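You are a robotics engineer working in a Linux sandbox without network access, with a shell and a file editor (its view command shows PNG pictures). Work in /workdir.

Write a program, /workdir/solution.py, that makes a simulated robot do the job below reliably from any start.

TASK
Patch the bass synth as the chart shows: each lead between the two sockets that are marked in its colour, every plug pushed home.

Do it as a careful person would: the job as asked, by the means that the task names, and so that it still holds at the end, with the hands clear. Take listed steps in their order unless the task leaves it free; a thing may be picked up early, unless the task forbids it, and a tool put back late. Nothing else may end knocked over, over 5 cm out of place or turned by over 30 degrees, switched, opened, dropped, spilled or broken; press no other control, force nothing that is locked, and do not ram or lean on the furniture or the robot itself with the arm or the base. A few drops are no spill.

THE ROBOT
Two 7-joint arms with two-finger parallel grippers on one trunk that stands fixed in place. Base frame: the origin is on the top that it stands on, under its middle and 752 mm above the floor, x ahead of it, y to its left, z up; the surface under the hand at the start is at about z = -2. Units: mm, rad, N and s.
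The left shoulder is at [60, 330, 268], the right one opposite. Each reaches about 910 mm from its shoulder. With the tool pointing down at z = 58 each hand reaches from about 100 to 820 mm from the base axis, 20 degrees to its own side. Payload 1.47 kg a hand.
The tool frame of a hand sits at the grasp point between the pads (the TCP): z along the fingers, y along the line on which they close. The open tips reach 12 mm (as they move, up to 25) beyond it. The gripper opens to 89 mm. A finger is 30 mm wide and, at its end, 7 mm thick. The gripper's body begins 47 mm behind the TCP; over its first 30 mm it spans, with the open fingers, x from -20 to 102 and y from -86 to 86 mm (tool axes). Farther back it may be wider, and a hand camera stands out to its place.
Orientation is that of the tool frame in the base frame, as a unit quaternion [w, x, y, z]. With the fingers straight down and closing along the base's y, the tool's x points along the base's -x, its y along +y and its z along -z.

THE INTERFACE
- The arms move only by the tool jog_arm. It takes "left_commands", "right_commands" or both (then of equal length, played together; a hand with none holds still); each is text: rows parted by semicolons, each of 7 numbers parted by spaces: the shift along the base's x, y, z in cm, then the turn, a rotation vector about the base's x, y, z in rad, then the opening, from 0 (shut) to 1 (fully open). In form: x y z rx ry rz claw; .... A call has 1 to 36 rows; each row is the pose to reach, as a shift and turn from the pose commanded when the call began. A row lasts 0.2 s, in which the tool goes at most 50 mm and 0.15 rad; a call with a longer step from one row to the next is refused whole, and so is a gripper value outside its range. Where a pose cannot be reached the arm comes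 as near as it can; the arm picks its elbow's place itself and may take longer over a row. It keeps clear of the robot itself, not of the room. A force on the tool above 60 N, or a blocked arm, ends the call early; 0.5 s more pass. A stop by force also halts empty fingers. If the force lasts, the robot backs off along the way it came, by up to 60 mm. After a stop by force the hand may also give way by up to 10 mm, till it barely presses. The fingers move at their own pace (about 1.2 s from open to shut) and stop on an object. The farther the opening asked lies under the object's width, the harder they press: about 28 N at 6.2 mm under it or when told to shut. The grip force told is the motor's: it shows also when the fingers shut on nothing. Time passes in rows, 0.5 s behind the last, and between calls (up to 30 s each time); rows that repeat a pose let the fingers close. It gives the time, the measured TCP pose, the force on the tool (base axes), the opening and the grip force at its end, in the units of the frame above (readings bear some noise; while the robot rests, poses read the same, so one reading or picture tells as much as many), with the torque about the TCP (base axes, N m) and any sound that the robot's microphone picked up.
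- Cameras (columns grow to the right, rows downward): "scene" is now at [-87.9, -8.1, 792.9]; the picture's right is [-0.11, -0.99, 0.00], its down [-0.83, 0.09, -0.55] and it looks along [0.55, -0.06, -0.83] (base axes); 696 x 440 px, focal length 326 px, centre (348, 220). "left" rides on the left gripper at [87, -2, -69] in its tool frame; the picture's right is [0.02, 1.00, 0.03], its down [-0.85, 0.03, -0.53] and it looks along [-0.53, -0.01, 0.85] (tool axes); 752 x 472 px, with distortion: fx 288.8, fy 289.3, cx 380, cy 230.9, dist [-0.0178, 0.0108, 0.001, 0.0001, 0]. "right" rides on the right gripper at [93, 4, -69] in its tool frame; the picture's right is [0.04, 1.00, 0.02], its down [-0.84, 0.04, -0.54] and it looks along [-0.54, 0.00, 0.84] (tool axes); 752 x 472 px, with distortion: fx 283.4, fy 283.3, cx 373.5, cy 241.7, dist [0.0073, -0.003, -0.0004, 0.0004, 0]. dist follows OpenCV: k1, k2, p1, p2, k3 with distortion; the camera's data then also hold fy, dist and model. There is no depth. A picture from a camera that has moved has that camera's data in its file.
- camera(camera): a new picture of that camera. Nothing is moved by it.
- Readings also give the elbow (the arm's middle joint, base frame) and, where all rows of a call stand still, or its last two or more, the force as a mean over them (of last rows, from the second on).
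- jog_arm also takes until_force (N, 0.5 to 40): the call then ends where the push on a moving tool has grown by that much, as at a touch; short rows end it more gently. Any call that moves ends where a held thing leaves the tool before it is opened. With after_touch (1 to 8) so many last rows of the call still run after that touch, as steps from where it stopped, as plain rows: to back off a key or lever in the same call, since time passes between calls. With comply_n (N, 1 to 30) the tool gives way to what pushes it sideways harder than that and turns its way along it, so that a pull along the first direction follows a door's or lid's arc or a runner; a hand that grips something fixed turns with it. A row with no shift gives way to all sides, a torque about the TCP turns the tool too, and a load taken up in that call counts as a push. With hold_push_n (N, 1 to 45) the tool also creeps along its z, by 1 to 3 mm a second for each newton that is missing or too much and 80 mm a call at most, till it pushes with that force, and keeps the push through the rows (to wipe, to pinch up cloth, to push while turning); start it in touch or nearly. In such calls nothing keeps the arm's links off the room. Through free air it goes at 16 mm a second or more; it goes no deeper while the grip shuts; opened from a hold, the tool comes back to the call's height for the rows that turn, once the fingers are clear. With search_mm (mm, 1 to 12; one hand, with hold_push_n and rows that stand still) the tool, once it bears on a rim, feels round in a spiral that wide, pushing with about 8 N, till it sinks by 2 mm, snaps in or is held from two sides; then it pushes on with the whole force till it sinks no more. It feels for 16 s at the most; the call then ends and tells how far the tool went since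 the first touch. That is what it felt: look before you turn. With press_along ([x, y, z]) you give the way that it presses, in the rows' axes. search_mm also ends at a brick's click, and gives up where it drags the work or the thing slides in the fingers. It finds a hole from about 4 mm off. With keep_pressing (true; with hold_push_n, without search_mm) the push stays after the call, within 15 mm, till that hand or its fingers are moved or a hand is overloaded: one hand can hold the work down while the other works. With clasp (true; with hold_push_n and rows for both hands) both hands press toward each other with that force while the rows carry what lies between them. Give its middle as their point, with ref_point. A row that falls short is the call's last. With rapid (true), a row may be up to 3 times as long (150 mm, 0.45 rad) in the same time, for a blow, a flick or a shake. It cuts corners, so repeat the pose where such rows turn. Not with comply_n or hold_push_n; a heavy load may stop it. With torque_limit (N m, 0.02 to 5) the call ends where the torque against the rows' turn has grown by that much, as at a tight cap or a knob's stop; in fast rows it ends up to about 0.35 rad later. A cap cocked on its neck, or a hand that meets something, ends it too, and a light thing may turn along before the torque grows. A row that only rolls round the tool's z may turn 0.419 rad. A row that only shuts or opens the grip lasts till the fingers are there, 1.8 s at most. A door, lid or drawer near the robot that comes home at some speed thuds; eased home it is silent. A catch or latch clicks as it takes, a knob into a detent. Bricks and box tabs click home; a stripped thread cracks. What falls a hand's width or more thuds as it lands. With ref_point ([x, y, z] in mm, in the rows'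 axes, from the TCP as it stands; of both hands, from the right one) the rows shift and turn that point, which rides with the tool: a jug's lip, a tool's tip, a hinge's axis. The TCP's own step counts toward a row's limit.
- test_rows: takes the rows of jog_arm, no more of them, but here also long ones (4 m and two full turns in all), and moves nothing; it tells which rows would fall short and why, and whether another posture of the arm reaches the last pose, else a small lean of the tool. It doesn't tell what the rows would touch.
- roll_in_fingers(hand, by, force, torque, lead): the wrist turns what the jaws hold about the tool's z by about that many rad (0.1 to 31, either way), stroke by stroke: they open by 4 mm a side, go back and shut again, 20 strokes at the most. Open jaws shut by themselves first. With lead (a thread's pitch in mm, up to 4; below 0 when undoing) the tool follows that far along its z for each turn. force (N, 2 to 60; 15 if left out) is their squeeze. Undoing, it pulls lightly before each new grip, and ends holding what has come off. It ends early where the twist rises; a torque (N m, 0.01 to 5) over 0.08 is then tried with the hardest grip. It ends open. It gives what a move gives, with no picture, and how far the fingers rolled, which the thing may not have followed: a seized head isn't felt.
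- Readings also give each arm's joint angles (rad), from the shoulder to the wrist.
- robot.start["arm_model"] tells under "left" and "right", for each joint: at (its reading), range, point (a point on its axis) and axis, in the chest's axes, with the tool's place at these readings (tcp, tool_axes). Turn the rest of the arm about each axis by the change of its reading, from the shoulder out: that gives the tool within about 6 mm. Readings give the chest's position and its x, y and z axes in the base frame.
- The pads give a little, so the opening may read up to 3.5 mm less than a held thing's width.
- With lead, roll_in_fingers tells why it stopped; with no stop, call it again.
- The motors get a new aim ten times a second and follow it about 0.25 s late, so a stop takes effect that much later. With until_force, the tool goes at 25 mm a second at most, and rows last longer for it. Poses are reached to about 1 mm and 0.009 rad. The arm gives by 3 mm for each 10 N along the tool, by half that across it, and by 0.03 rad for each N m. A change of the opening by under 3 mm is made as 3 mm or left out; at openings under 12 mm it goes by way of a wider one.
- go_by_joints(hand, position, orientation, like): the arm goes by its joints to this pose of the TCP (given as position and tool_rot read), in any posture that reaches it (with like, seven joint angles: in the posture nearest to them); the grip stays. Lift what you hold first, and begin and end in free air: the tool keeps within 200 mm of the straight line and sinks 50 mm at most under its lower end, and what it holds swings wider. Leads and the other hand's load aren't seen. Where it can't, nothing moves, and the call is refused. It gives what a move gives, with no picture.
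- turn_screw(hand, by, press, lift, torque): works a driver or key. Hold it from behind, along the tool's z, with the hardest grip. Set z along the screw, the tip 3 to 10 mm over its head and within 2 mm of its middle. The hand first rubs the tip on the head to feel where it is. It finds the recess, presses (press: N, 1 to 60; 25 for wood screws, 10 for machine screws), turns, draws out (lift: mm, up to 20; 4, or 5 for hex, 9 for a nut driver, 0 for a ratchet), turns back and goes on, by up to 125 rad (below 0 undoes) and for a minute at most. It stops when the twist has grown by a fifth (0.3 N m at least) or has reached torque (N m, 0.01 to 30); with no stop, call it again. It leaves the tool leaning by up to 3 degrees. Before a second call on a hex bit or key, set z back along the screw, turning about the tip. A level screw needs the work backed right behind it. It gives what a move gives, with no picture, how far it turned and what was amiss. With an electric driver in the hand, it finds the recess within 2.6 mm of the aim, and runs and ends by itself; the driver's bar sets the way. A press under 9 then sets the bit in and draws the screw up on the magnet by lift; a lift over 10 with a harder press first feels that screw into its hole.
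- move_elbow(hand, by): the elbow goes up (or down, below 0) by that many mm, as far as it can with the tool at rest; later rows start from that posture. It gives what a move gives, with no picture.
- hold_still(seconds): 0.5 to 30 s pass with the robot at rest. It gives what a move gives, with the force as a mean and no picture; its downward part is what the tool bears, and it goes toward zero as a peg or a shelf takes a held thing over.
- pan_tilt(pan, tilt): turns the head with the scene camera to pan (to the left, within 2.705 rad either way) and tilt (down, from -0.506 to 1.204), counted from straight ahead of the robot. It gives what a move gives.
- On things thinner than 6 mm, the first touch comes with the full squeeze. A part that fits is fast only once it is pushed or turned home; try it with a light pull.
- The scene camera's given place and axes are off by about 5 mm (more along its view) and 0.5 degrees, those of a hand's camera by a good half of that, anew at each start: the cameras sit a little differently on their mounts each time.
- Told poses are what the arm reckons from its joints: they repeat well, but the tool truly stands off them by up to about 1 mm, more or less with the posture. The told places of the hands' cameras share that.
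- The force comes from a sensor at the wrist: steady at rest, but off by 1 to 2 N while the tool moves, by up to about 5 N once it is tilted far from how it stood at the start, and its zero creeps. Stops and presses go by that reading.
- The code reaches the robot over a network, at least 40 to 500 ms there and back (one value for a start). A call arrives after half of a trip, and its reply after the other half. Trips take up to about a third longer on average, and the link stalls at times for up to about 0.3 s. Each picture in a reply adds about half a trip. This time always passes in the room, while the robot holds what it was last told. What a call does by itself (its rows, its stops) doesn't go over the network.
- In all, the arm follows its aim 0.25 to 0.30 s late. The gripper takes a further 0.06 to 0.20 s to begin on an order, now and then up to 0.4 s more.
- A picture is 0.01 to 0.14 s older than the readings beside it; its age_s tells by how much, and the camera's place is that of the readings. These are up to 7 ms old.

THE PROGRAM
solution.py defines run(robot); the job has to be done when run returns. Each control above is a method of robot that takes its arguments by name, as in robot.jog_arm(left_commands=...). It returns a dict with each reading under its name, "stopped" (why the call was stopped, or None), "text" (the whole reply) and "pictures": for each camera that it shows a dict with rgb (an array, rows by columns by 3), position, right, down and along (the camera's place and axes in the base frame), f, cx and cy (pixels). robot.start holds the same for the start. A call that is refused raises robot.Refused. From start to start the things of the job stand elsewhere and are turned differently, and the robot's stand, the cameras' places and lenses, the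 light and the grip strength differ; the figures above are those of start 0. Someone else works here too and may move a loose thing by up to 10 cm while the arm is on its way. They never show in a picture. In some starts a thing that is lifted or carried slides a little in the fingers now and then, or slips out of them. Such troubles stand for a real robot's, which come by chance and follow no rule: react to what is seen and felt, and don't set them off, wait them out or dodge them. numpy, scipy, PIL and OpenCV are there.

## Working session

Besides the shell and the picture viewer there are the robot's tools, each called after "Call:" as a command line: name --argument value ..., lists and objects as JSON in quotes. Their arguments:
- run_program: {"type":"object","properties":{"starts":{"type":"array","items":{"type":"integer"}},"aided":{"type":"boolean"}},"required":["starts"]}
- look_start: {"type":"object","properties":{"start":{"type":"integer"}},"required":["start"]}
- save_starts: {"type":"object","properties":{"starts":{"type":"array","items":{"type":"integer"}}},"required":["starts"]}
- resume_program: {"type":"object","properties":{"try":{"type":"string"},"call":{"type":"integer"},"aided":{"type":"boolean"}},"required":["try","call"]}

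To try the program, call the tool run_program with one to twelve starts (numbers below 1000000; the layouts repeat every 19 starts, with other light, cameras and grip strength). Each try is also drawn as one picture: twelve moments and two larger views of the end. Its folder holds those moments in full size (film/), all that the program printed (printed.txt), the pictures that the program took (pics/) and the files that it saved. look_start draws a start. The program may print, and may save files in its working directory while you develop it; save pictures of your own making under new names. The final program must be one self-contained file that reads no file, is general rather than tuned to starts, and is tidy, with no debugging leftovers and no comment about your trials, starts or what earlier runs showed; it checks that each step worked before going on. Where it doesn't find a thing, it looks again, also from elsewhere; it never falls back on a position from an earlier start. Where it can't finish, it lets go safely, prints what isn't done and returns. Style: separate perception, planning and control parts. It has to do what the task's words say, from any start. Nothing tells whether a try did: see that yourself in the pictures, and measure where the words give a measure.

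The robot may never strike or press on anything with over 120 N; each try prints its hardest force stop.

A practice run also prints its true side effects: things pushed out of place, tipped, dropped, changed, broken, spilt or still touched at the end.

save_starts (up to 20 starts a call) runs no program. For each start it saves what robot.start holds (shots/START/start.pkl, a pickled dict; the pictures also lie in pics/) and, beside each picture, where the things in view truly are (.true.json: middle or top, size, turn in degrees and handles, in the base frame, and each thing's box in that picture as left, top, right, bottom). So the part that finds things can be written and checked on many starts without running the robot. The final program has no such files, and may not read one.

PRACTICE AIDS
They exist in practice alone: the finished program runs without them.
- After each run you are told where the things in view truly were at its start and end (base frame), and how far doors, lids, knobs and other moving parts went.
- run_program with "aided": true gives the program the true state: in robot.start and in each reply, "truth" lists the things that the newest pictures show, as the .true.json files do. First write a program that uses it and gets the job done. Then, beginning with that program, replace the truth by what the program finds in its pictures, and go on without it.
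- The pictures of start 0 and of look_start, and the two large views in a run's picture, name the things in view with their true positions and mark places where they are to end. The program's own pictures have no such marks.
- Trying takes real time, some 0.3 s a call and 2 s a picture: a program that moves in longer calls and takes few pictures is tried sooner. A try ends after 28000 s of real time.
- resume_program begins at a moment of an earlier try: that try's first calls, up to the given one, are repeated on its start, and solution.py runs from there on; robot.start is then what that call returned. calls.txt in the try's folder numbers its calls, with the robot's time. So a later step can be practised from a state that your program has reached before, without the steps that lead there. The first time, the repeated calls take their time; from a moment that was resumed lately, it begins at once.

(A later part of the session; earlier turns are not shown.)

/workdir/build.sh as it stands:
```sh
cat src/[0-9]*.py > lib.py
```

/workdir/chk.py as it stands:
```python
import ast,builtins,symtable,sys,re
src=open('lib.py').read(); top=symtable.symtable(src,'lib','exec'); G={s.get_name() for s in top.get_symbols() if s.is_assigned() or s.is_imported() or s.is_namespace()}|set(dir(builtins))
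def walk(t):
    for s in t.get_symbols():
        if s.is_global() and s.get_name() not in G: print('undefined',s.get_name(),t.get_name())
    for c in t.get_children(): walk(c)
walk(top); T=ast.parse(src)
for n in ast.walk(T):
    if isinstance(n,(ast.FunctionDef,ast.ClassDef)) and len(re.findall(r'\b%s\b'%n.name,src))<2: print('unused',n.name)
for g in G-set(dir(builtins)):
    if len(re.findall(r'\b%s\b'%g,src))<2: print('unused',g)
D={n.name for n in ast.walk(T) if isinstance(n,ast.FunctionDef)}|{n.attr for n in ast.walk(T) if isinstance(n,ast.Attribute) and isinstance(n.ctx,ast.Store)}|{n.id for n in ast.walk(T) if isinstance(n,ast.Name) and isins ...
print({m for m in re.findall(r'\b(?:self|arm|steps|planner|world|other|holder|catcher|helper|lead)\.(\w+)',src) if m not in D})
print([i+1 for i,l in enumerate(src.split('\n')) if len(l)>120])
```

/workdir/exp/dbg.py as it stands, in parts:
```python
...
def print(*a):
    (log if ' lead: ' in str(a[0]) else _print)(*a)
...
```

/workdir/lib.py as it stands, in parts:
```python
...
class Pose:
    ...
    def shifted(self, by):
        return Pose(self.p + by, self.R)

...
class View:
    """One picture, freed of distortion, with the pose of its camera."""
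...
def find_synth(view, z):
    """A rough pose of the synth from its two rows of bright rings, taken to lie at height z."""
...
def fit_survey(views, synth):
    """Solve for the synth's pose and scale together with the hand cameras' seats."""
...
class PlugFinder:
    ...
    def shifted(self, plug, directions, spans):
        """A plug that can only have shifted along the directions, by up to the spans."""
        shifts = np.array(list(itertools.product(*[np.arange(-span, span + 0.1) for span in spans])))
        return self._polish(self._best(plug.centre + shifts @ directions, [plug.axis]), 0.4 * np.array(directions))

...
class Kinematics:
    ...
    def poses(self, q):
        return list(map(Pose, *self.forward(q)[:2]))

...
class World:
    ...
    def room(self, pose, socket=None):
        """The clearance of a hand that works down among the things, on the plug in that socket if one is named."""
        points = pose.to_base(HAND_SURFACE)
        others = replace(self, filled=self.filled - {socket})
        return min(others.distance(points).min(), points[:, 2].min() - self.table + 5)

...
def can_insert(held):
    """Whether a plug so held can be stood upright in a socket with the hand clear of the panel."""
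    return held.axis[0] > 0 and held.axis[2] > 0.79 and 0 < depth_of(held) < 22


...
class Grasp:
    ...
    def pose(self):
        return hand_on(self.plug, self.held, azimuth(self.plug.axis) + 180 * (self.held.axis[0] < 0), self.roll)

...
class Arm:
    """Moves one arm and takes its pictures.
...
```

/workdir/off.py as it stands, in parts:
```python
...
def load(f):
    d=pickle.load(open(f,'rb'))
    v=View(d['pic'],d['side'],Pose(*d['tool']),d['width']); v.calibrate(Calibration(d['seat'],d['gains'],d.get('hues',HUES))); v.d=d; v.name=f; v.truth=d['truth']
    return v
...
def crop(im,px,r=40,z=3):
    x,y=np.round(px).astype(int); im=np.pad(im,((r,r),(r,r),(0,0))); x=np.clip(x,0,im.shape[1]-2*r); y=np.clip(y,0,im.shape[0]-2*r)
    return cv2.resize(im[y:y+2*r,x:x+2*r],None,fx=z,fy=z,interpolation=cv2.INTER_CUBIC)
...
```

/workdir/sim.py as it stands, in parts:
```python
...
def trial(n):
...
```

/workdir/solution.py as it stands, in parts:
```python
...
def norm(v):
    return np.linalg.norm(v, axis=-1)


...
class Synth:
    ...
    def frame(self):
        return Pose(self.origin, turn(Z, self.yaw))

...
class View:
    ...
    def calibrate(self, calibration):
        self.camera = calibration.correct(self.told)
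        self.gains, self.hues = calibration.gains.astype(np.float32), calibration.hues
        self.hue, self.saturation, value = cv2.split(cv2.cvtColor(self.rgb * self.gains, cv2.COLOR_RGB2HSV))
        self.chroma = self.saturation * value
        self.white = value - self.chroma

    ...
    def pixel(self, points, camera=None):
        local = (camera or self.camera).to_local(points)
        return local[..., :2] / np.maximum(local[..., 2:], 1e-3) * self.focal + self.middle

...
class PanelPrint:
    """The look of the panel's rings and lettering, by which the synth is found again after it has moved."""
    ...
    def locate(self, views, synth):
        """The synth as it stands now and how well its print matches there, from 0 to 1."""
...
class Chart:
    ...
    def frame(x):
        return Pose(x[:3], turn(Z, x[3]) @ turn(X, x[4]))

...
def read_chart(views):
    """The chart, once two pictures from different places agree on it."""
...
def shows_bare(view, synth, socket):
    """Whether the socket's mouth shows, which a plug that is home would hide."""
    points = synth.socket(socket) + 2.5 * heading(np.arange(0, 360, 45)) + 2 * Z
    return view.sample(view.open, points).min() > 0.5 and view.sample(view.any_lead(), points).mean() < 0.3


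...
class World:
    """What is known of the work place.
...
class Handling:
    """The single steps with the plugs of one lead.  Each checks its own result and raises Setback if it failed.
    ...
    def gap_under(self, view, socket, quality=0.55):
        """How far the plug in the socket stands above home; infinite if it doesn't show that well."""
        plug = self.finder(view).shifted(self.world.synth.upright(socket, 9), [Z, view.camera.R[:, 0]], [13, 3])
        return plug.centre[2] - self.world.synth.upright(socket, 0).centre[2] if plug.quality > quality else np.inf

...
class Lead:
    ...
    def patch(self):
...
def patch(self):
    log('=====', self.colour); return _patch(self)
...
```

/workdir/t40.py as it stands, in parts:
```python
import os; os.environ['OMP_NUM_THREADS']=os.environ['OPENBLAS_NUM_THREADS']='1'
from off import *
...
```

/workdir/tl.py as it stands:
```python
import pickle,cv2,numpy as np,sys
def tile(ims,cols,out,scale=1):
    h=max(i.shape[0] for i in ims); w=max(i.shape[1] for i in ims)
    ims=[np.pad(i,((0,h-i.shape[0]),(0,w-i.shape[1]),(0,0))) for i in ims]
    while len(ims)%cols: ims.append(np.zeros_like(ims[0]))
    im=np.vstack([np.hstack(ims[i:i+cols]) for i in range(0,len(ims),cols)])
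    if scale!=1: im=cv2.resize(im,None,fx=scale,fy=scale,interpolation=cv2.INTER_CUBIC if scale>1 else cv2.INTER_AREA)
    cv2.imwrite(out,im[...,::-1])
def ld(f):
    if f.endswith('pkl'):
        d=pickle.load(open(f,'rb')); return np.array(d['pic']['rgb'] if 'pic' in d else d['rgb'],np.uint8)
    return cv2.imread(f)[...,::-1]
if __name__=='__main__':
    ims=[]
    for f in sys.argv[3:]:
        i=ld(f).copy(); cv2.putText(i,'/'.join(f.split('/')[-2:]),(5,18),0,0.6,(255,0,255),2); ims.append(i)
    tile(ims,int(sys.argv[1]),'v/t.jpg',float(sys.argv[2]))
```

```bash
cd /workdir && cat sim2.py; timeout 500 python3 sim2.py $(seq 0 18) 2>&1 | cut -c1-160; grep -h -i "touch\|bears\|leans" runs/023_start2031/log.txt | head -3 | cut -c1-300; for d in runs/02[345]_*; do n=$(grep -ci "touch" $d/log.txt); [ $n -gt 0 ] && echo $d $n; done; sed -n 40,44p runs/025_start0/calls.txt | cut -c1-400
```

```text
"""Dry run of the survey from saved start postures."""
from sim import *
import sim
def survey(n):
    T=W[n%19]; true=replace(T,filled=set(),home=set(),loose={})
    S=Sim(n,true); sim.S=S; S.prev={}; S.wind={a:0 for a in SIDES}
    w=World(table=0.0); arms=both_arms(S,w); S.arms={a.side:a for a in arms}
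    looks=[]
    class V:
        def __init__(s,arm): s.side=arm.side; s.who=S.who(); looks.append(s)
        def calibrate(s,c): pass
    Arm.look=lambda a:V(a)
    sv=Survey(S,arms,w); lib.find_synth=real_find; spot=sv.spot_synth(); sv.spot_synth=lambda:spot
    NEED=int(os.environ.get('NEED',2))
    lib.read_chart=lambda views:true.chart if len(views)>=NEED else None
    lib.find_synth=lambda v,z:spot
    lib.fit_survey=lambda v,r:(true.synth,{s:Calibration() for s in SIDES})
    lib.lead_points=lambda *a:np.zeros((0,3)); lib.PanelPrint=lambda *a:None
    note=S.note
    S.note=lambda key,v,lim:note(key,v,{'link':15,'hand':15,'housing':2,'arms':20}.get(key,lim))
    S.tag='start'; S.check(list(SIDES)); S.tag='s'
    try: sv.run(); res='ok'
    except Setback as e: res='FAILED '+str(e)
    for a in arms: a.park()
    print(n,n%19,res,f'{S.calls}c',dict(Counter(v.side[0]+v.who[5:6] for v in looks)),*[f'{t}:{key}={v:.0f}@{who}' for (t,key),(v,who) in S.notes.items()],flush=True)
real_find=lib.find_synth
for n in map(int,sys.argv[1:]): survey(n)
0 0 ok 20c {'rc': 2, 'rp': 5, 'lp': 5}
1 1 ok 19c {'lc': 2, 'lp': 5, 'rp': 5}
2 2 ok 21c {'lc': 2, 'lp': 5, 'rp': 5}
3 3 ok 20c {'rc': 2, 'rp': 5, 'lp': 5} s:link=5@view_chart
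4 4 ok 21c {'lc': 2, 'lp': 5, 'rp': 5}
5 5 ok 20c {'rc': 2, 'rp': 5, 'lp': 5}
6 6 ok 20c {'lc': 2, 'lp': 5, 'rp': 5}
7 7 ok 20c {'rc': 2, 'rp': 5, 'lp': 5}
8 8 ok 19c {'lc': 2, 'lp': 5, 'rp': 5}
9 9 ok 19c {'rc': 2, 'rp': 5, 'lp': 5}
10 10 ok 20c {'lc': 2, 'lp': 5, 'rp': 5}
11 11 ok 19c {'rc': 2, 'rp': 5, 'lp': 4}
12 12 ok 19c {'lc': 2, 'lp': 5, 'rp': 5}
13 13 ok 20c {'rc': 2, 'rp': 5, 'lp': 5}
14 14 ok 20c {'lc': 2, 'lp': 5, 'rp': 5}
15 15 ok 20c {'lc': 2, 'lp': 5, 'rp': 5}
16 16 ok 20c {'rc': 2, 'rp': 5, 'lp': 5} s:housing=1@view_chart
17 17 ok 20c {'lc': 2, 'lp': 5, 'rp': 5}
18 18 ok 20c {'lc': 2, 'lp': 5, 'rp': 5}
40 81.3 s jog_arm
41 81.5 s camera
42 83.1 s jog_arm
43 84.7 s jog_arm
44 88.6 s jog_arm
```

```bash
cd /workdir && cat > dg6.py <<'E'
import sys,sim,lib
from lib import *
_t=Arm.travel
def t(s,*a,**k):
    c=_t(s,*a,**k)
    if isinstance(c.detail,Grasp):
        g=c.detail; w=s.planner.world; r=min(w.room(g.pose.shifted(3*Z)),w.room(c.poses[1]))
        if r<5.5 or not can_insert(g.held): print('  ',sim.S.tag,'room %.1f lean %.0f roll %d cost %.1f'%(r,np.degrees(np.arctan2(g.held.axis[2],g.held.axis[0])),g.roll,c.cost))
    return c
Arm.travel=t
for n in sys.argv[1:]: sim.trial(int(n))
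E
python3 dg6.py 4 23 42 55; grep -m3 "Grasp" runs/025_start4/log.txt | cut -c1-160;  awk '/^#39 /,/^#48 /' runs/025_start4/log.txt | cut -c1-170
```

```text
   y room 4.3 lean 180 roll 0 cost 4.4
4 OK 349c 1205s cpu16 120MB y:hand=-3@pick_up y:setdown=-1@set_down
   y room 4.3 lean 180 roll 0 cost 4.4
   g room 8.7 lean 180 roll 0 cost 4.0
23 OK 359c 1259s cpu17 120MB y:hand=-4@pick_up y:setdown=-1@set_down g:setdown=-1@set_down
   y room 4.3 lean 180 roll 0 cost 4.4
42 OK 345c 1203s cpu16 126MB y:hand=-3@pick_up y:setdown=-1@set_down
   y room 8.7 lean 180 roll 0 cost 4.0
   b room 4.1 lean 60 roll -8 cost 4.0
55 OK 347c 1183s cpu13 126MB y:setdown=-1@set_down
   > travel = Course(cost 4.4 Grasp(Plug([ 419.4 -143.     0.8] [-1.0, 0.07, 0.0] q0.94) lean 180 roll 0) q [ 0.5 -0.1 -0.   2.4 -0.   0.8  0.5] z [-0.  0. -1.]
   > travel = Course(cost 0.2 Grasp(Plug([ 419.6 -111.     0.8] [-0.68, 0.73, 0.0] q0.95) lean 60 roll 0) q [ 0.   0.4  0.1  1.9  0.7  1.6 -2.5] z [-0.6  0.6 -0
   > travel = Course(cost 1.7 Grasp(Plug([544.7 363.4   0.8] [0.3, -0.95, 0.0] q0.95) lean 56 roll 0) q [ 0.1  0.4 -0.7  2.1  1.2  1.4 -2.4] z [ 0.3 -0.8 -0.6])
#39 70.1 r pick_up [420.6, -142.8, 62.4] F [0.3, -0.1, 0.4] w 55.9  {'until_force': 4.0} 
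   pic v0040_pick_up 70.1
   > again = Plug([ 420.4 -143.1    0.8] [-1.0, 0.07, 0.0] q0.99)
#41 72.0 r grip<pick_up [420.8, -142.7, 62.8] F [0.4, 0.1, 0.2] w 28.1   
#42 73.5 r pick_up [421.9, -143.3, 34.2] F [0.2, 0.0, 0.1] w 28.1   
#43 77.6 r pick_up [422.3, -143.4, 17.6] F [0.0, 0.0, 0.5] w 28.1 M [0.0, 0.0, 0.01]  {'until_force': 3} ['stopped in row 17 (right hand): FORCE']
#44 78.6 r pick_up [422.3, -143.5, 18.3] F [0.0, 0.0, 0.1] w 28.1   
#45 80.2 r grip<pinch<close_on [422.4, -143.5, 18.3] F [0.1, -0.1, 0.1] w 14.3   
#46 86.0 r pick_up [420.6, -143.4, 143.5] F [-0.3, 0.1, 0.0] w 14.3  {'until_force': 4.0} 
#47 92.0 r glide [448.9, -263.1, 146.5] F [-0.1, 0.2, 0.2] w 14.3  {'until_force': 4.0} 
   > travel = Course(cost 2.3 None q [ 0.2 -0.1 -0.1  2.4 -0.   0.8  1. ] z [ 0. -0. -1.])
#48 98.4 r set_down [404.8, -219.3, 21.5] F [0.1, 0.1, -0.2] w 14.3  {'until_force': 4.0} 
```

```bash
cd /workdir && sed 's/    lib.fit_survey=lambda v,r:.*/    N=[0]\n    def fs(v,r):\n        N[0]+=1\n        if N[0]<3: raise Setback("x")\n        return true.synth,{s:Calibration() for s in SIDES}\n    lib.fit_survey=fs/' sim2.py > sim3.py && python3 sim3.py 0 1 3 6 8 11 16 17 | cut -c1-200; sh build.sh; cp lib.py solution.py; cp -r src src_old7; python3 chk.py; wc -l solution.py; grep -n -i "open(\|pickle\|truth\|start [0-9]\|trial\|debug" solution.py
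```

```text
0 0 ok 58c {'rc': 6, 'rp': 15, 'lp': 15}
1 1 ok 55c {'lc': 6, 'lp': 15, 'rp': 15}
3 3 ok 58c {'rc': 6, 'rp': 15, 'lp': 15} s:link=5@view_chart
6 6 ok 58c {'lc': 6, 'lp': 15, 'rp': 15}
8 8 ok 55c {'lc': 6, 'lp': 15, 'rp': 15}
11 11 ok 55c {'rc': 6, 'rp': 15, 'lp': 12}
16 16 ok 56c {'rc': 6, 'rp': 15, 'lp': 15} s:housing=1@view_chart
17 17 ok 58c {'lc': 6, 'lp': 15, 'rp': 15}
set()
[]
2092 solution.py
995:        trials = [(option, seed) for option in options for seed in self.kinematics.seeds(option[0][-1], rolls)]
996:        if not trials:
998:        q, postures, works = np.array([seed for _, seed in trials]), [], True
1000:            poses = [option[0][k] for option, _ in trials]
1009:            poses, cost, detail = trials[k][0]
```

```bash
cd /workdir && sed -i 's/\btrials\b/seeded/g' src/20_kin.py && sh build.sh && cp lib.py solution.py && python3 chk.py && python3 sim.py 3 && rm -rf src_old7 && cp -r src src_old7 && md5sum solution.py lib.py
```

```text
set()
[]
3 OK 331c 1131s cpu14 114MB
8fbf3e620c03e9882254cf8927fc3264  solution.py
8fbf3e620c03e9882254cf8927fc3264  lib.py
```

Call:
run_program --starts '[3003,3008,3009,3010,3011,3013,3014,3015,3019,3020]'

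```text
start 3003: the program ran to its end; ended at 1465 s after 747 calls; force stops 0; side effects: none; picture: runs/026_start3003/film.png
truly, at the start (base frame, mm): red patch lead middle [496.0, -439.0, -6.0]; red jack plug middle [377.0, -389.0, -2.0], turned -124.0 degrees; red jack plug middle [400.0, -355.0, -2.0], turned -126.0 degrees; yellow patch lead middle [512.0, -193.0, -6.0]; yellow jack plug middle [386.0, -224.0, -2.0], turned -88.0 degrees; yellow jack plug middle [384.0, -182.0, -2.0], turned -90.0 degrees; green patch lead middle [523.0, -294.0, -6.0]; green jack plug middle [395.0, -302.0, -2.0], turned -98.0 degrees; green jack plug middle [400.0, -261.0, -2.0], turned -100.0 degrees; blue patch lead middle [355.0, 409.0, -6.0]; blue jack plug middle [385.0, 284.0, -2.0], turned 2.0 degrees; blue jack plug middle [343.0, 282.0, -2.0], turned 0.0 degrees; orange patch lead middle [436.0, 420.0, -6.0]; orange jack plug middle [461.0, 293.0, -2.0], turned 0.0 degrees; orange jack plug middle [420.0, 293.0, -2.0], turned -2.0 degrees; purple patch lead middle [559.0, 393.0, -6.0]
truly, at the end (base frame, mm): red patch lead middle [542.0, -18.0, 158.0]; red jack plug middle [478.0, -78.0, 57.0], turned 36.0 degrees; red jack plug middle [498.0, 39.0, 57.0], turned -55.0 degrees; yellow patch lead middle [576.0, -77.0, 166.0]; yellow jack plug middle [548.0, -10.0, 57.0], turned -65.0 degrees; yellow jack plug middle [535.0, -87.0, 57.0], turned 60.0 degrees; green patch lead middle [575.0, 8.0, 156.0]; green jack plug middle [492.0, 0.0, 57.0], turned 35.0 degrees; green jack plug middle [561.0, 68.0, 57.0], turned -84.0 degrees; blue patch lead middle [537.0, 163.0, 174.0]; blue jack plug middle [575.0, 146.0, 57.0], turned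 -90.0 degrees; blue jack plug middle [512.0, 117.0, 57.0], turned -46.0 degrees; orange patch lead middle [513.0, 137.0, 97.0]; orange jack plug middle [568.0, 107.0, 57.0], turned -92.0 degrees; orange jack plug middle [505.0, 78.0, 57.0], turned -51.0 degrees; purple patch lead middle [540.0, 9.0, 111.0]
All leads are patched.

start 3008: the program ran to its end; ended at 1500 s after 704 calls; force stops 0; side effects: none; picture: runs/026_start3008/film.png
truly, at the start (base frame, mm): red patch lead middle [469.0, -263.0, -2.0]; red jack plug middle [357.0, -331.0, 1.0], turned -70.0 degrees; red jack plug middle [343.0, -292.0, 1.0], turned -71.0 degrees; yellow patch lead middle [529.0, -124.0, -3.0]; yellow jack plug middle [403.0, -156.0, 1.0], turned -87.0 degrees; yellow jack plug middle [400.0, -115.0, 1.0], turned -89.0 degrees; green patch lead middle [519.0, -184.0, -2.0]; green jack plug middle [398.0, -233.0, 1.0], turned -80.0 degrees; green jack plug middle [391.0, -192.0, 1.0], turned -80.0 degrees; blue patch lead middle [270.0, 518.0, -3.0]; blue jack plug middle [331.0, 403.0, 1.0], turned 17.0 degrees; blue jack plug middle [292.0, 391.0, 1.0], turned 15.0 degrees; orange patch lead middle [378.0, 492.0, -3.0]; orange jack plug middle [415.0, 366.0, 1.0], turned 5.0 degrees; orange jack plug middle [373.0, 363.0, 1.0], turned 3.0 degrees; purple patch lead middle [510.0, 491.0, -3.0]
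truly, at the end (base frame, mm): red patch lead middle [420.0, 46.0, 99.0]; red jack plug middle [447.0, 113.0, 63.0], turned -27.0 degrees; red jack plug middle [490.0, -4.0, 63.0], turned 24.0 degrees; yellow patch lead middle [565.0, 44.0, 179.0]; yellow jack plug middle [517.0, 95.0, 63.0], turned -35.0 degrees; yellow jack plug middle [546.0, 17.0, 63.0], turned 53.0 degrees; green patch lead middle [534.0, 125.0, 157.0]; green jack plug middle [461.0, 74.0, 63.0], turned 46.0 degrees; green jack plug middle [488.0, 172.0, 63.0], turned -44.0 degrees; blue patch lead middle [455.0, 230.0, 188.0]; blue jack plug middle [417.0, 190.0, 63.0], turned -25.0 degrees; blue jack plug middle [459.0, 250.0, 63.0], turned -70.0 degrees; orange patch lead middle [468.0, 192.0, 189.0]; orange jack plug middle [432.0, 151.0, 63.0], turned -25.0 degrees; orange jack plug middle [474.0, 211.0, 63.0], turned -73.0 degrees; purple patch lead middle [499.0, 106.0, 118.0]
All leads are patched.

start 3009: the program ran to its end; ended at 1686 s after 738 calls; force stops 0; side effects: none; picture: runs/026_start3009/film.png
truly, at the start (base frame, mm): red patch lead middle [447.0, -612.0, 3.0]; red jack plug middle [324.0, -568.0, 7.0], turned -121.0 degrees; red jack plug middle [346.0, -531.0, 7.0], turned -124.0 degrees; yellow patch lead middle [459.0, -415.0, 3.0]; yellow jack plug middle [337.0, -371.0, 7.0], turned -123.0 degrees; yellow jack plug middle [357.0, -335.0, 7.0], turned -123.0 degrees; green patch lead middle [523.0, -460.0, 5.0]; green jack plug middle [404.0, -472.0, 7.0], turned -99.0 degrees; green jack plug middle [388.0, -455.0, 7.0], turned -86.0 degrees; blue patch lead middle [395.0, 244.0, 3.0]; blue jack plug middle [410.0, 115.0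, 7.0], turned -5.0 degrees; blue jack plug middle [368.0, 118.0, 7.0], turned -7.0 degrees; orange patch lead middle [463.0, 239.0, 3.0]; orange jack plug middle [477.0, 109.0, 7.0], turned -5.0 degrees; orange jack plug middle [436.0, 112.0, 7.0], turned -7.0 degrees; purple patch lead middle [561.0, 257.0, 3.0]
truly, at the end (base frame, mm): red patch lead middle [472.0, -171.0, 105.0]; red jack plug middle [519.0, -129.0, 69.0], turned -51.0 degrees; red jack plug middle [509.0, -252.0, 69.0], turned -1.0 degrees; yellow patch lead middle [631.0, -210.0, 168.0]; yellow jack plug middle [569.0, -257.0, 69.0], turned 29.0 degrees; yellow jack plug middle [575.0, -174.0, 69.0], turned -36.0 degrees; green patch lead middle [555.0, -181.0, 164.0]; green jack plug middle [581.0, -92.0, 69.0], turned -82.0 degrees; green jack plug middle [515.0, -170.0, 69.0], turned 4.0 degrees; blue patch lead middle [570.0, -22.0, 195.0]; blue jack plug middle [524.0, -46.0, 69.0], turned -49.0 degrees; blue jack plug middle [587.0, -10.0, 69.0], turned -91.0 degrees; orange patch lead middle [569.0, -66.0, 195.0]; orange jack plug middle [521.0, -88.0, 69.0], turned -49.0 degrees; orange jack plug middle [584.0, -51.0, 69.0], turned -84.0 degrees; purple patch lead middle [562.0, -157.0, 120.0]
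green lead: the fingers did not close on the plug alone
All leads are patched.

start 3010: the program ran to its end; ended at 1542 s after 740 calls; force stops 0; side effects: none; picture: runs/026_start3010/film.png
truly, at the start (base frame, mm): red patch lead middle [549.0, -287.0, 3.0]; red jack plug middle [420.0, -290.0, 6.0], turned -101.0 degrees; red jack plug middle [428.0, -249.0, 6.0], turned -102.0 degrees; yellow patch lead middle [575.0, -89.0, 3.0]; yellow jack plug middle [447.0, -98.0, 6.0], turned -98.0 degrees; yellow jack plug middle [453.0, -57.0, 6.0], turned -100.0 degrees; green patch lead middle [543.0, -166.0, 3.0]; green jack plug middle [416.0, -186.0, 6.0], turned -93.0 degrees; green jack plug middle [419.0, -144.0, 6.0], turned -95.0 degrees; blue patch lead middle [368.0, 547.0, 2.0]; blue jack plug middle [373.0, 419.0, 6.0], turned -9.0 degrees; blue jack plug middle [332.0, 425.0, 6.0], turned -11.0 degrees; orange patch lead middle [417.0, 537.0, 5.0]; orange jack plug middle [452.0, 414.0, 6.0], turned 4.0 degrees; orange jack plug middle [412.0, 411.0, 6.0], turned 4.0 degrees; purple patch lead middle [622.0, 493.0, 3.0]
truly, at the end (base frame, mm): red patch lead middle [500.0, 82.0, 171.0]; red jack plug middle [446.0, 37.0, 64.0], turned 36.0 degrees; red jack plug middle [462.0, 152.0, 64.0], turned -53.0 degrees; yellow patch lead middle [518.0, 66.0, 187.0]; yellow jack plug middle [512.0, 106.0, 64.0], turned -61.0 degrees; yellow jack plug middle [501.0, 30.0, 64.0], turned 55.0 degrees; green patch lead middle [541.0, 129.0, 162.0]; green jack plug middle [457.0, 114.0, 64.0], turned 29.0 degrees; green jack plug middle [523.0, 182.0, 64.0], turned -65.0 degrees; blue patch lead middle [503.0, 273.0,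 182.0]; blue jack plug middle [534.0, 258.0, 64.0], turned -88.0 degrees; blue jack plug middle [473.0, 228.0, 65.0], turned -51.0 degrees; orange patch lead middle [468.0, 218.0, 102.0]; orange jack plug middle [528.0, 220.0, 64.0], turned -90.0 degrees; orange jack plug middle [468.0, 190.0, 64.0], turned -12.0 degrees; purple patch lead middle [507.0, 126.0, 118.0]
All leads are patched.

start 3011: the program ran to its end; ended at 1484 s after 754 calls; force stops 0; side effects: none; picture: runs/026_start3011/film.png
truly, at the start (base frame, mm): red patch lead middle [425.0, -356.0, 0.0]; red jack plug middle [313.0, -419.0, 3.0], turned -69.0 degrees; red jack plug middle [298.0, -382.0, 3.0], turned -69.0 degrees; yellow patch lead middle [506.0, -272.0, 1.0]; yellow jack plug middle [381.0, -236.0, 3.0], turned -121.0 degrees; yellow jack plug middle [402.0, -200.0, 3.0], turned -122.0 degrees; green patch lead middle [520.0, -319.0, 1.0]; green jack plug middle [392.0, -328.0, 3.0], turned -98.0 degrees; green jack plug middle [396.0, -290.0, 3.0], turned -96.0 degrees; blue patch lead middle [350.0, 341.0, 0.0]; blue jack plug middle [401.0, 223.0, 3.0], turned 12.0 degrees; blue jack plug middle [360.0, 214.0, 3.0], turned 9.0 degrees; orange patch lead middle [471.0, 388.0, 0.0]; orange jack plug middle [484.0, 260.0, 3.0], turned -6.0 degrees; orange jack plug middle [444.0, 264.0, 3.0], turned -7.0 degrees; purple patch lead middle [553.0, 380.0, 0.0]
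truly, at the end (base frame, mm): red patch lead middle [545.0, -89.0, 171.0]; red jack plug middle [521.0, -12.0, 63.0], turned -20.0 degrees; red jack plug middle [503.0, -129.0, 63.0], turned 32.0 degrees; yellow patch lead middle [578.0, -123.0, 182.0]; yellow jack plug middle [572.0, -60.0, 63.0], turned -56.0 degrees; yellow jack plug middle [560.0, -138.0, 63.0], turned 55.0 degrees; green patch lead middle [589.0, -43.0, 170.0]; green jack plug middle [515.0, -51.0, 63.0], turned 28.0 degrees; green jack plug middle [584.0, 18.0, 63.0], turned -62.0 degrees; blue patch lead middle [584.0, 81.0, 186.0]; blue jack plug middle [534.0, 66.0, 63.0], turned -51.0 degrees; blue jack plug middle [597.0, 96.0, 63.0], turned -91.0 degrees; orange patch lead middle [531.0, 72.0, 126.0]; orange jack plug middle [528.0, 27.0, 63.0], turned -51.0 degrees; orange jack plug middle [590.0, 57.0, 63.0], turned -90.0 degrees; purple patch lead middle [566.0, -41.0, 116.0]
All leads are patched.

start 3013: the program ran to its end; ended at 1772 s after 735 calls; force stops 0; side effects: none; picture: runs/026_start3013/film.png
truly, at the start (base frame, mm): red patch lead middle [543.0, -577.0, -5.0]; red jack plug middle [415.0, -574.0, -1.0], turned -103.0 degrees; red jack plug middle [425.0, -533.0, -1.0], turned -105.0 degrees; yellow patch lead middle [513.0, -379.0, -5.0]; yellow jack plug middle [386.0, -393.0, -1.0], turned -96.0 degrees; yellow jack plug middle [390.0, -352.0, -1.0], turned -97.0 degrees; green patch lead middle [487.0, -447.0, -4.0]; green jack plug middle [360.0, -467.0, -1.0], turned -93.0 degrees; green jack plug middle [363.0, -425.0, -1.0], turned -94.0 degrees; blue patch lead middle [362.0, 190.0, -5.0]; blue jack plug middle [384.0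, 64.0, -1.0], turned -2.0 degrees; blue jack plug middle [341.0, 66.0, -1.0], turned -5.0 degrees; orange patch lead middle [445.0, 239.0, -4.0]; orange jack plug middle [459.0, 114.0, -1.0], turned -4.0 degrees; orange jack plug middle [417.0, 116.0, -1.0], turned -7.0 degrees; purple patch lead middle [509.0, 213.0, -4.0]
truly, at the end (base frame, mm): red patch lead middle [470.0, -236.0, 164.0]; red jack plug middle [427.0, -273.0, 55.0], turned -36.0 degrees; red jack plug middle [447.0, -162.0, 55.0], turned -58.0 degrees; yellow patch lead middle [506.0, -299.0, 135.0]; yellow jack plug middle [494.0, -209.0, 55.0], turned -58.0 degrees; yellow jack plug middle [481.0, -283.0, 55.0], turned 6.0 degrees; green patch lead middle [474.0, -214.0, 153.0]; green jack plug middle [507.0, -134.0, 55.0], turned -87.0 degrees; green jack plug middle [440.0, -199.0, 55.0], turned 9.0 degrees; blue patch lead middle [504.0, -67.0, 178.0]; blue jack plug middle [460.0, -88.0, 55.0], turned -51.0 degrees; blue jack plug middle [520.0, -60.0, 55.0], turned -97.0 degrees; orange patch lead middle [507.0, -58.0, 87.0]; orange jack plug middle [513.0, -97.0, 55.0], turned -95.0 degrees; orange jack plug middle [453.0, -125.0, 55.0], turned -60.0 degrees; purple patch lead middle [488.0, -257.0, 172.0]
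All leads are patched.

start 3014: the program ran to its end; ended at 1709 s after 753 calls; force stops 0; side effects: none; picture: runs/026_start3014/film.png
truly, at the start (base frame, mm): red patch lead middle [442.0, -427.0, -5.0]; red jack plug middle [317.0, -385.0, -1.0], turned -120.0 degrees; red jack plug middle [337.0, -348.0, -1.0], turned -122.0 degrees; yellow patch lead middle [545.0, -226.0, -5.0]; yellow jack plug middle [414.0, -236.0, -1.0], turned -96.0 degrees; yellow jack plug middle [418.0, -194.0, -1.0], turned -99.0 degrees; green patch lead middle [505.0, -289.0, -4.0]; green jack plug middle [375.0, -308.0, -1.0], turned -93.0 degrees; green jack plug middle [377.0, -266.0, -1.0], turned -95.0 degrees; blue patch lead middle [359.0, 388.0, -5.0]; blue jack plug middle [394.0, 261.0, -1.0], turned 4.0 degrees; blue jack plug middle [353.0, 257.0, -1.0], turned 2.0 degrees; orange patch lead middle [456.0, 412.0, -5.0]; orange jack plug middle [474.0, 281.0, -1.0], turned -3.0 degrees; orange jack plug middle [431.0, 283.0, -1.0], turned -7.0 degrees; purple patch lead middle [634.0, 411.0, -5.0]
truly, at the end (base frame, mm): red patch lead middle [566.0, -69.0, 177.0]; red jack plug middle [518.0, -120.0, 64.0], turned 33.0 degrees; red jack plug middle [532.0, 8.0, 63.0], turned -52.0 degrees; yellow patch lead middle [573.0, -88.0, 190.0]; yellow jack plug middle [589.0, -42.0, 63.0], turned -58.0 degrees; yellow jack plug middle [579.0, -127.0, 63.0], turned 29.0 degrees; green patch lead middle [612.0, -24.0, 163.0]; green jack plug middle [527.0, -35.0, 63.0], turned 31.0 degrees; green jack plug middle [598.0, 43.0, 63.0], turned -81.0 degrees; blue patch lead middle [592.0, 112.0, 190.0]; blue jack plug middle [541.0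, 93.0, 63.0], turned -50.0 degrees; blue jack plug middle [608.0, 129.0, 63.0], turned -88.0 degrees; orange patch lead middle [587.0, 69.0, 190.0]; orange jack plug middle [537.0, 50.0, 63.0], turned -50.0 degrees; orange jack plug middle [603.0, 86.0, 63.0], turned -87.0 degrees; purple patch lead middle [574.0, -25.0, 121.0]
All leads are patched.

start 3015: the program ran to its end; ended at 1676 s after 885 calls; force stops 0; side effects: none; picture: runs/026_start3015/film.png
truly, at the start (base frame, mm): red patch lead middle [534.0, -420.0, 3.0]; red jack plug middle [424.0, -484.0, 6.0], turned -72.0 degrees; red jack plug middle [411.0, -445.0, 6.0], turned -73.0 degrees; yellow patch lead middle [625.0, -307.0, 4.0]; yellow jack plug middle [500.0, -310.0, 6.0], turned -107.0 degrees; yellow jack plug middle [507.0, -248.0, 6.0], turned -114.0 degrees; green patch lead middle [530.0, -316.0, 4.0]; green jack plug middle [404.0, -333.0, 6.0], turned -92.0 degrees; green jack plug middle [406.0, -293.0, 6.0], turned -92.0 degrees; blue patch lead middle [347.0, 316.0, 3.0]; blue jack plug middle [387.0, 195.0, 6.0], turned 6.0 degrees; blue jack plug middle [346.0, 191.0, 6.0], turned 5.0 degrees; orange patch lead middle [415.0, 324.0, 3.0]; orange jack plug middle [455.0, 203.0, 6.0], turned 6.0 degrees; orange jack plug middle [414.0, 198.0, 6.0], turned 5.0 degrees; purple patch lead middle [490.0, 336.0, 4.0]
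truly, at the end (base frame, mm): red patch lead middle [564.0, -77.0, 171.0]; red jack plug middle [514.0, -11.0, 62.0], turned -29.0 degrees; red jack plug middle [553.0, -116.0, 62.0], turned 29.0 degrees; yellow patch lead middle [626.0, -33.0, 170.0]; yellow jack plug middle [604.0, -96.0, 62.0], turned 53.0 degrees; yellow jack plug middle [577.0, -27.0, 62.0], turned -23.0 degrees; green patch lead middle [590.0, -10.0, 165.0]; green jack plug middle [527.0, -46.0, 62.0], turned 32.0 degrees; green jack plug middle [551.0, 43.0, 62.0], turned -24.0 degrees; blue patch lead middle [519.0, 95.0, 185.0]; blue jack plug middle [488.0, 58.0, 62.0], turned -45.0 degrees; blue jack plug middle [525.0, 112.0, 62.0], turned -74.0 degrees; orange patch lead middle [537.0, 60.0, 184.0]; orange jack plug middle [501.0, 23.0, 62.0], turned -20.0 degrees; orange jack plug middle [538.0, 77.0, 62.0], turned -66.0 degrees; purple patch lead middle [566.0, -11.0, 111.0]
All leads are patched.

start 3019: the program ran to its end; ended at 1595 s after 814 calls; force stops 0; side effects: none; picture: runs/026_start3019/film.png
truly, at the start (base frame, mm): red patch lead middle [534.0, -458.0, 1.0]; red jack plug middle [404.0, -464.0, 5.0], turned -99.0 degrees; red jack plug middle [410.0, -422.0, 5.0], turned -101.0 degrees; yellow patch lead middle [607.0, -231.0, 1.0]; yellow jack plug middle [481.0, -263.0, 5.0], turned -87.0 degrees; yellow jack plug middle [478.0, -220.0, 5.0], turned -90.0 degrees; green patch lead middle [570.0, -307.0, 2.0]; green jack plug middle [455.0, -370.0, 5.0], turned -73.0 degrees; green jack plug middle [442.0, -329.0, 5.0], turned -74.0 degrees; blue patch lead middle [324.0, 350.0, 1.0]; blue jack plug middle [374.0, 229.0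, 5.0], turned 11.0 degrees; blue jack plug middle [332.0, 220.0, 5.0], turned 8.0 degrees; orange patch lead middle [409.0, 357.0, 1.0]; orange jack plug middle [448.0, 232.0, 5.0], turned 6.0 degrees; orange jack plug middle [407.0, 227.0, 5.0], turned 4.0 degrees; purple patch lead middle [561.0, 402.0, 1.0]
truly, at the end (base frame, mm): red patch lead middle [503.0, -42.0, 104.0]; red jack plug middle [538.0, 10.0, 68.0], turned -36.0 degrees; red jack plug middle [555.0, -114.0, 68.0], turned -1.0 degrees; yellow patch lead middle [628.0, -82.0, 189.0]; yellow jack plug middle [603.0, -23.0, 68.0], turned -29.0 degrees; yellow jack plug middle [615.0, -105.0, 68.0], turned 44.0 degrees; green patch lead middle [589.0, -31.0, 165.0]; green jack plug middle [592.0, 59.0, 68.0], turned -68.0 degrees; green jack plug middle [543.0, -31.0, 68.0], turned 19.0 degrees; blue patch lead middle [566.0, 124.0, 194.0]; blue jack plug middle [526.0, 92.0, 68.0], turned -37.0 degrees; blue jack plug middle [580.0, 141.0, 68.0], turned -87.0 degrees; orange patch lead middle [576.0, 81.0, 194.0]; orange jack plug middle [532.0, 51.0, 68.0], turned -36.0 degrees; orange jack plug middle [586.0, 100.0, 68.0], turned -85.0 degrees; purple patch lead middle [586.0, -10.0, 121.0]
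All leads are patched.

start 3020: the program ran to its end; ended at 1639 s after 752 calls; force stops 0; side effects: none; picture: runs/026_start3020/film.png
truly, at the start (base frame, mm): red patch lead middle [491.0, -263.0, 0.0]; red jack plug middle [386.0, -340.0, 2.0], turned -64.0 degrees; red jack plug middle [368.0, -305.0, 2.0], turned -64.0 degrees; yellow patch lead middle [522.0, -152.0, -2.0]; yellow jack plug middle [395.0, -182.0, 2.0], turned -88.0 degrees; yellow jack plug middle [393.0, -139.0, 2.0], turned -91.0 degrees; green patch lead middle [514.0, -221.0, 0.0]; green jack plug middle [387.0, -252.0, 2.0], turned -89.0 degrees; green jack plug middle [386.0, -209.0, 2.0], turned -92.0 degrees; blue patch lead middle [310.0, 501.0, -2.0]; blue jack plug middle [362.0, 381.0, 2.0], turned 12.0 degrees; blue jack plug middle [321.0, 372.0, 2.0], turned 9.0 degrees; orange patch lead middle [414.0, 472.0, -2.0]; orange jack plug middle [444.0, 345.0, 2.0], turned 2.0 degrees; orange jack plug middle [401.0, 343.0, 2.0], turned -1.0 degrees; purple patch lead middle [572.0, 475.0, -2.0]
truly, at the end (base frame, mm): red patch lead middle [464.0, 43.0, 100.0]; red jack plug middle [489.0, 84.0, 64.0], turned -20.0 degrees; red jack plug middle [505.0, -39.0, 64.0], turned 12.0 degrees; yellow patch lead middle [587.0, -9.0, 182.0]; yellow jack plug middle [554.0, 50.0, 64.0], turned -48.0 degrees; yellow jack plug middle [565.0, -32.0, 64.0], turned 43.0 degrees; green patch lead middle [578.0, 77.0, 159.0]; green jack plug middle [495.0, 43.0, 64.0], turned 33.0 degrees; green jack plug middle [543.0, 133.0, 64.0], turned -76.0 degrees; blue patch lead middle [529.0, 193.0, 188.0]; blue jack plug middle [478.0, 166.0, 64.0], turned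 -37.0 degrees; blue jack plug middle [532.0, 215.0, 64.0], turned -85.0 degrees; orange patch lead middle [536.0, 152.0, 188.0]; orange jack plug middle [484.0, 125.0, 64.0], turned -38.0 degrees; orange jack plug middle [538.0, 174.0, 64.0], turned -85.0 degrees; purple patch lead middle [541.0, 64.0, 123.0]
All leads are patched.
```

```bash
cd /workdir && ls runs/026_start3003 && ls runs/026_start3003/pics | tail -4 && cat $(ls runs/026_start3003/pics/*.json | tail -1) | head -c 700; cat runs/026_start3003/printed.txt | head -c 300; cat t31.py
```

```text
calls.txt
film
film.png
pics
printed.txt
solution.py
803_right.json
803_right.png
805_right.json
805_right.png
{"position": [623.6, -131.7, 334.2], "right": [-0.8925, -0.4506, -0.0171], "down": [-0.2704, 0.5044, 0.8201], "along": [-0.3609, 0.7366, -0.572], "f": 292.9, "cx": 373.0, "cy": 243.0, "fy": 292.3, "dist": [0.017, 0.008, 0.001, 0.001, 0], "model": "radial", "age_s": 0.119}All leads are patched.
from off import *
ims=[]
for d in sys.argv[1:]:
    vs=[load(f) for f in sorted(glob.glob(d+'/v*inspect.pkl'))[-6:]]; w=world_of(vs[-1]); H=Handling(w,None,'purple')
    out=[]
    for s in w.chart.patch['purple']:
        g=np.array([H.gap_under(v,s,0.75) for v in vs]); out.append((s,g[np.isfinite(g)].round(1).tolist(),sum(shows_bare(v,w.synth,s) for v in vs)))
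    v=max(vs,key=lambda v:v.camera.p[0]-0.3*v.camera.p[1]); im=crop(v.rgb,v.pixel(w.synth.origin+25*Z),140,1.4)[70:-70].copy()
    cv2.putText(im,d[-4:],(5,20),0,.7,(255,255,0),2); ims.append(im); print(d[-4:],out,'snaps',open(d+'/log.txt').read().count('snap'))
while len(ims)%4: ims.append(0*ims[0])
cv2.imwrite('v/t.jpg',np.vstack([np.hstack(ims[i:i+4]) for i in range(0,len(ims),4)])[...,::-1])
```

```bash
cd /workdir && cat > t42.py <<'E'
"""Independent check of clean runs: re-fit the synth on the survey pictures, re-read the chart, measure all gaps in the last pictures."""
import os; os.environ['OMP_NUM_THREADS']=os.environ['OPENBLAS_NUM_THREADS']='1'
from off import *
def pic(f):
    j=json.load(open(f[:-3]+'json')); j['rgb']=cv2.imread(f)[...,::-1]
    return View(j,f.split('_')[-1][:-4])
ims=[]
for d in sys.argv[1:]:
    fs=sorted((f for f in glob.glob(d+'/pics/*.png') if 'scene' not in f and '/000_' not in f),key=lambda f:int(os.path.basename(f).split('_')[0]))
    first=[pic(f) for f in fs[:12]]; vs=[pic(f) for f in fs[-6:]]
    print(d[-4:],len(fs),fs[0][-14:],end=' ')
    try:
        synth,cal=fit_survey(vs,next(filter(None,(find_synth(v,57) for v in first[2:]))))
    except Exception as e: print(repr(e)); 
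    break
E
python3 t42.py runs/026_start3003; ls runs/026_start3003/pics/*.png | sed 's/.*\///' | head -40 | tr '\n' ' '; grep -n camera runs/026_start3003/calls.txt | head -14 | tr '\n' ' '; tail -18 runs/026_start3003/calls.txt | tr '\n' ';'; ls runs/026_start3003/pics/*.png | sed 's/.*\///' | tail -8
```

```text
3003 97 s/003_left.png Setback('the sockets did not show in enough pictures')
000_left.png 000_right.png 000_scene.png 003_left.png 005_left.png 012_left.png 014_left.png 017_left.png 019_left.png 022_left.png 027_right.png 030_right.png 033_right.png 035_right.png 037_right.png 041_right.png 043_right.png 050_right.png 070_left.png 073_left.png 075_left.png 077_left.png 081_left.png 083_left.png 084_right.png 088_left.png 111_left.png 135_right.png 158_right.png 177_left.png 179_left.png 185_left.png 205_right.png 207_right.png 209_right.png 212_right.png 214_right.png 215_left.png 219_right.png 236_right.png 3:3 3.2 s camera 5:5 5.0 s camera 10:10 12.2 s camera 12:12 14.2 s camera 14:14 20.4 s camera 16:16 22.2 s camera 19:19 25.2 s camera 23:23 30.8 s camera 25:25 33.2 s camera 27:27 39.5 s camera 29:29 41.2 s camera 31:31 43.0 s camera 34:34 52.5 s camera 36:36 54.8 s camera 730 1435.1 s go_by_joints;731 1435.1 s camera;732 1440.6 s go_by_joints;733 1440.7 s camera;734 1442.5 s go_by_joints;735 1442.6 s camera;736 1444.1 s go_by_joints;737 1446.3 s go_by_joints;738 1448.1 s jog_arm;739 1449.6 s go_by_joints;740 1451.7 s go_by_joints;741 1451.8 s camera;742 1458.1 s go_by_joints;743 1458.2 s camera;744 1460.0 s go_by_joints;745 1460.1 s camera;746 1463.6 s go_by_joints;747 1464.9 s go_by_joints;739_right.png
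773_right.png
790_left.png
792_left.png
794_left.png
800_right.png
803_right.png
805_right.png
```

```bash
cd /workdir && md5sum solution.py && cat > t42.py <<'E'
"""Check of clean runs from their pictures: re-fit the synth, re-read the chart, measure the gaps in the last pictures."""
import os; os.environ['OMP_NUM_THREADS']=os.environ['OPENBLAS_NUM_THREADS']='1'; os.environ['NOBUILD']='1'
from off import *
def pic(f):
    j=json.load(open(f[:-3]+'json')); j['rgb']=cv2.imread(f)[...,::-1]
    return View(j,f.split('_')[-1][:-4])
ims=[]
for d in sys.argv[1:]:
    fs=sorted((f for f in glob.glob(d+'/pics/*.png') if 'scene' not in f and '/000_' not in f),key=lambda f:int(os.path.basename(f).split('_')[0]))
    first=[pic(f) for f in fs[:12]]; vs=[pic(f) for f in fs[-6:]]
    synth,cal=fit_survey(first[2:],next(filter(None,(find_synth(v,62) for v in first[2:]))))
    for v in vs+first: v.calibrate(cal[v.side])
    chart=read_chart(first[:3]); end,m=PanelPrint(first[2:],synth).locate(vs,synth)
    w=World(synth.origin[2]-62*synth.scale,end,chart); out=[]
    for c in ('purple','yellow'):
        H=Handling(w,None,c)
        for s in chart.patch[c]:
            g=np.array([H.gap_under(v,s,0.75) for v in vs]); out.append(f'{c[0]}{s} {g[np.isfinite(g)].round(1).tolist()} bare{sum(shows_bare(v,end,s) for v in vs)}')
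    print(d[-4:],'moved %.1f'%norm(end.origin-synth.origin),*out)
    v=max(vs,key=lambda v:v.camera.p[0]-0.3*v.camera.p[1]); im=crop(v.rgb,v.pixel(end.origin+25*Z),140,1.4)[70:-70].copy()
    ch=crop(first[0].rgb,first[0].pixel(chart.frame.p),196,1)[130:-120]
    cv2.putText(im,d[-4:],(5,20),0,.7,(255,255,0),2); ims.append(np.vstack([ch,im]))
while len(ims)%5: ims.append(0*ims[0])
cv2.imwrite('v/t.jpg',np.vstack([np.hstack(ims[i:i+5]) for i in range(0,len(ims),5)])[...,::-1])
E
timeout 560 python3 t42.py runs/026_*
```

```text
8fbf3e620c03e9882254cf8927fc3264  solution.py
3003 moved 0.7 p(0, 1) [3.3, 1.1, 3.4, 2.8] bare0 p(1, 1) [4.7] bare0 y(1, 0) [2.8] bare0 y(1, 2) [2.4, 3.6, 3.4] bare0
3008 moved 0.2 p(0, 1) [3.2, 2.6, 5.5] bare0 p(1, 1) [3.0, 2.4] bare0 y(1, 0) [2.5, 11.5, 3.1] bare0 y(1, 2) [3.9, 2.7] bare0
3009 moved 0.3 p(0, 1) [2.2, 3.0, 3.9] bare0 p(1, 1) [4.1] bare0 y(1, 0) [0.4, 1.7] bare0 y(1, 2) [5.2] bare0
3010 moved 0.4 p(0, 1) [3.6, 3.0, 4.8] bare0 p(1, 1) [] bare0 y(1, 0) [3.3, 4.3, 4.2] bare0 y(1, 2) [2.9, 5.8] bare0
3011 moved 0.4 p(0, 1) [3.9, 2.2, 4.1, 4.6] bare0 p(1, 1) [] bare0 y(1, 0) [3.3, 3.5] bare0 y(1, 2) [1.7, 2.5, 5.0] bare0
3013 moved 0.2 p(0, 1) [2.3, 3.7, 3.6] bare0 p(1, 1) [4.2] bare0 y(1, 0) [3.2, 2.7] bare0 y(1, 2) [4.1, 3.0, 3.4] bare0
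3014 moved 0.0 p(0, 1) [4.1, 2.1, 2.4] bare0 p(1, 1) [2.1] bare0 y(1, 0) [3.2, 2.0] bare0 y(1, 2) [4.2] bare0
3015 moved 0.4 p(0, 1) [5.0, 2.8, 4.3] bare0 p(1, 1) [2.9] bare0 y(1, 0) [4.6, 6.1, 4.6] bare0 y(1, 2) [2.8, 5.5, 1.4] bare0
3019 moved 0.4 p(0, 1) [5.0, 4.3, 6.6] bare0 p(1, 1) [5.0] bare0 y(1, 0) [3.0, 3.9, 5.8] bare0 y(1, 2) [6.4] bare0
3020 moved 0.3 p(0, 1) [4.9] bare0 p(1, 1) [3.0, 4.6] bare0 y(1, 0) [2.2, 1.6, 4.9, 4.1] bare0 y(1, 2) [2.4, 3.4] bare0
```

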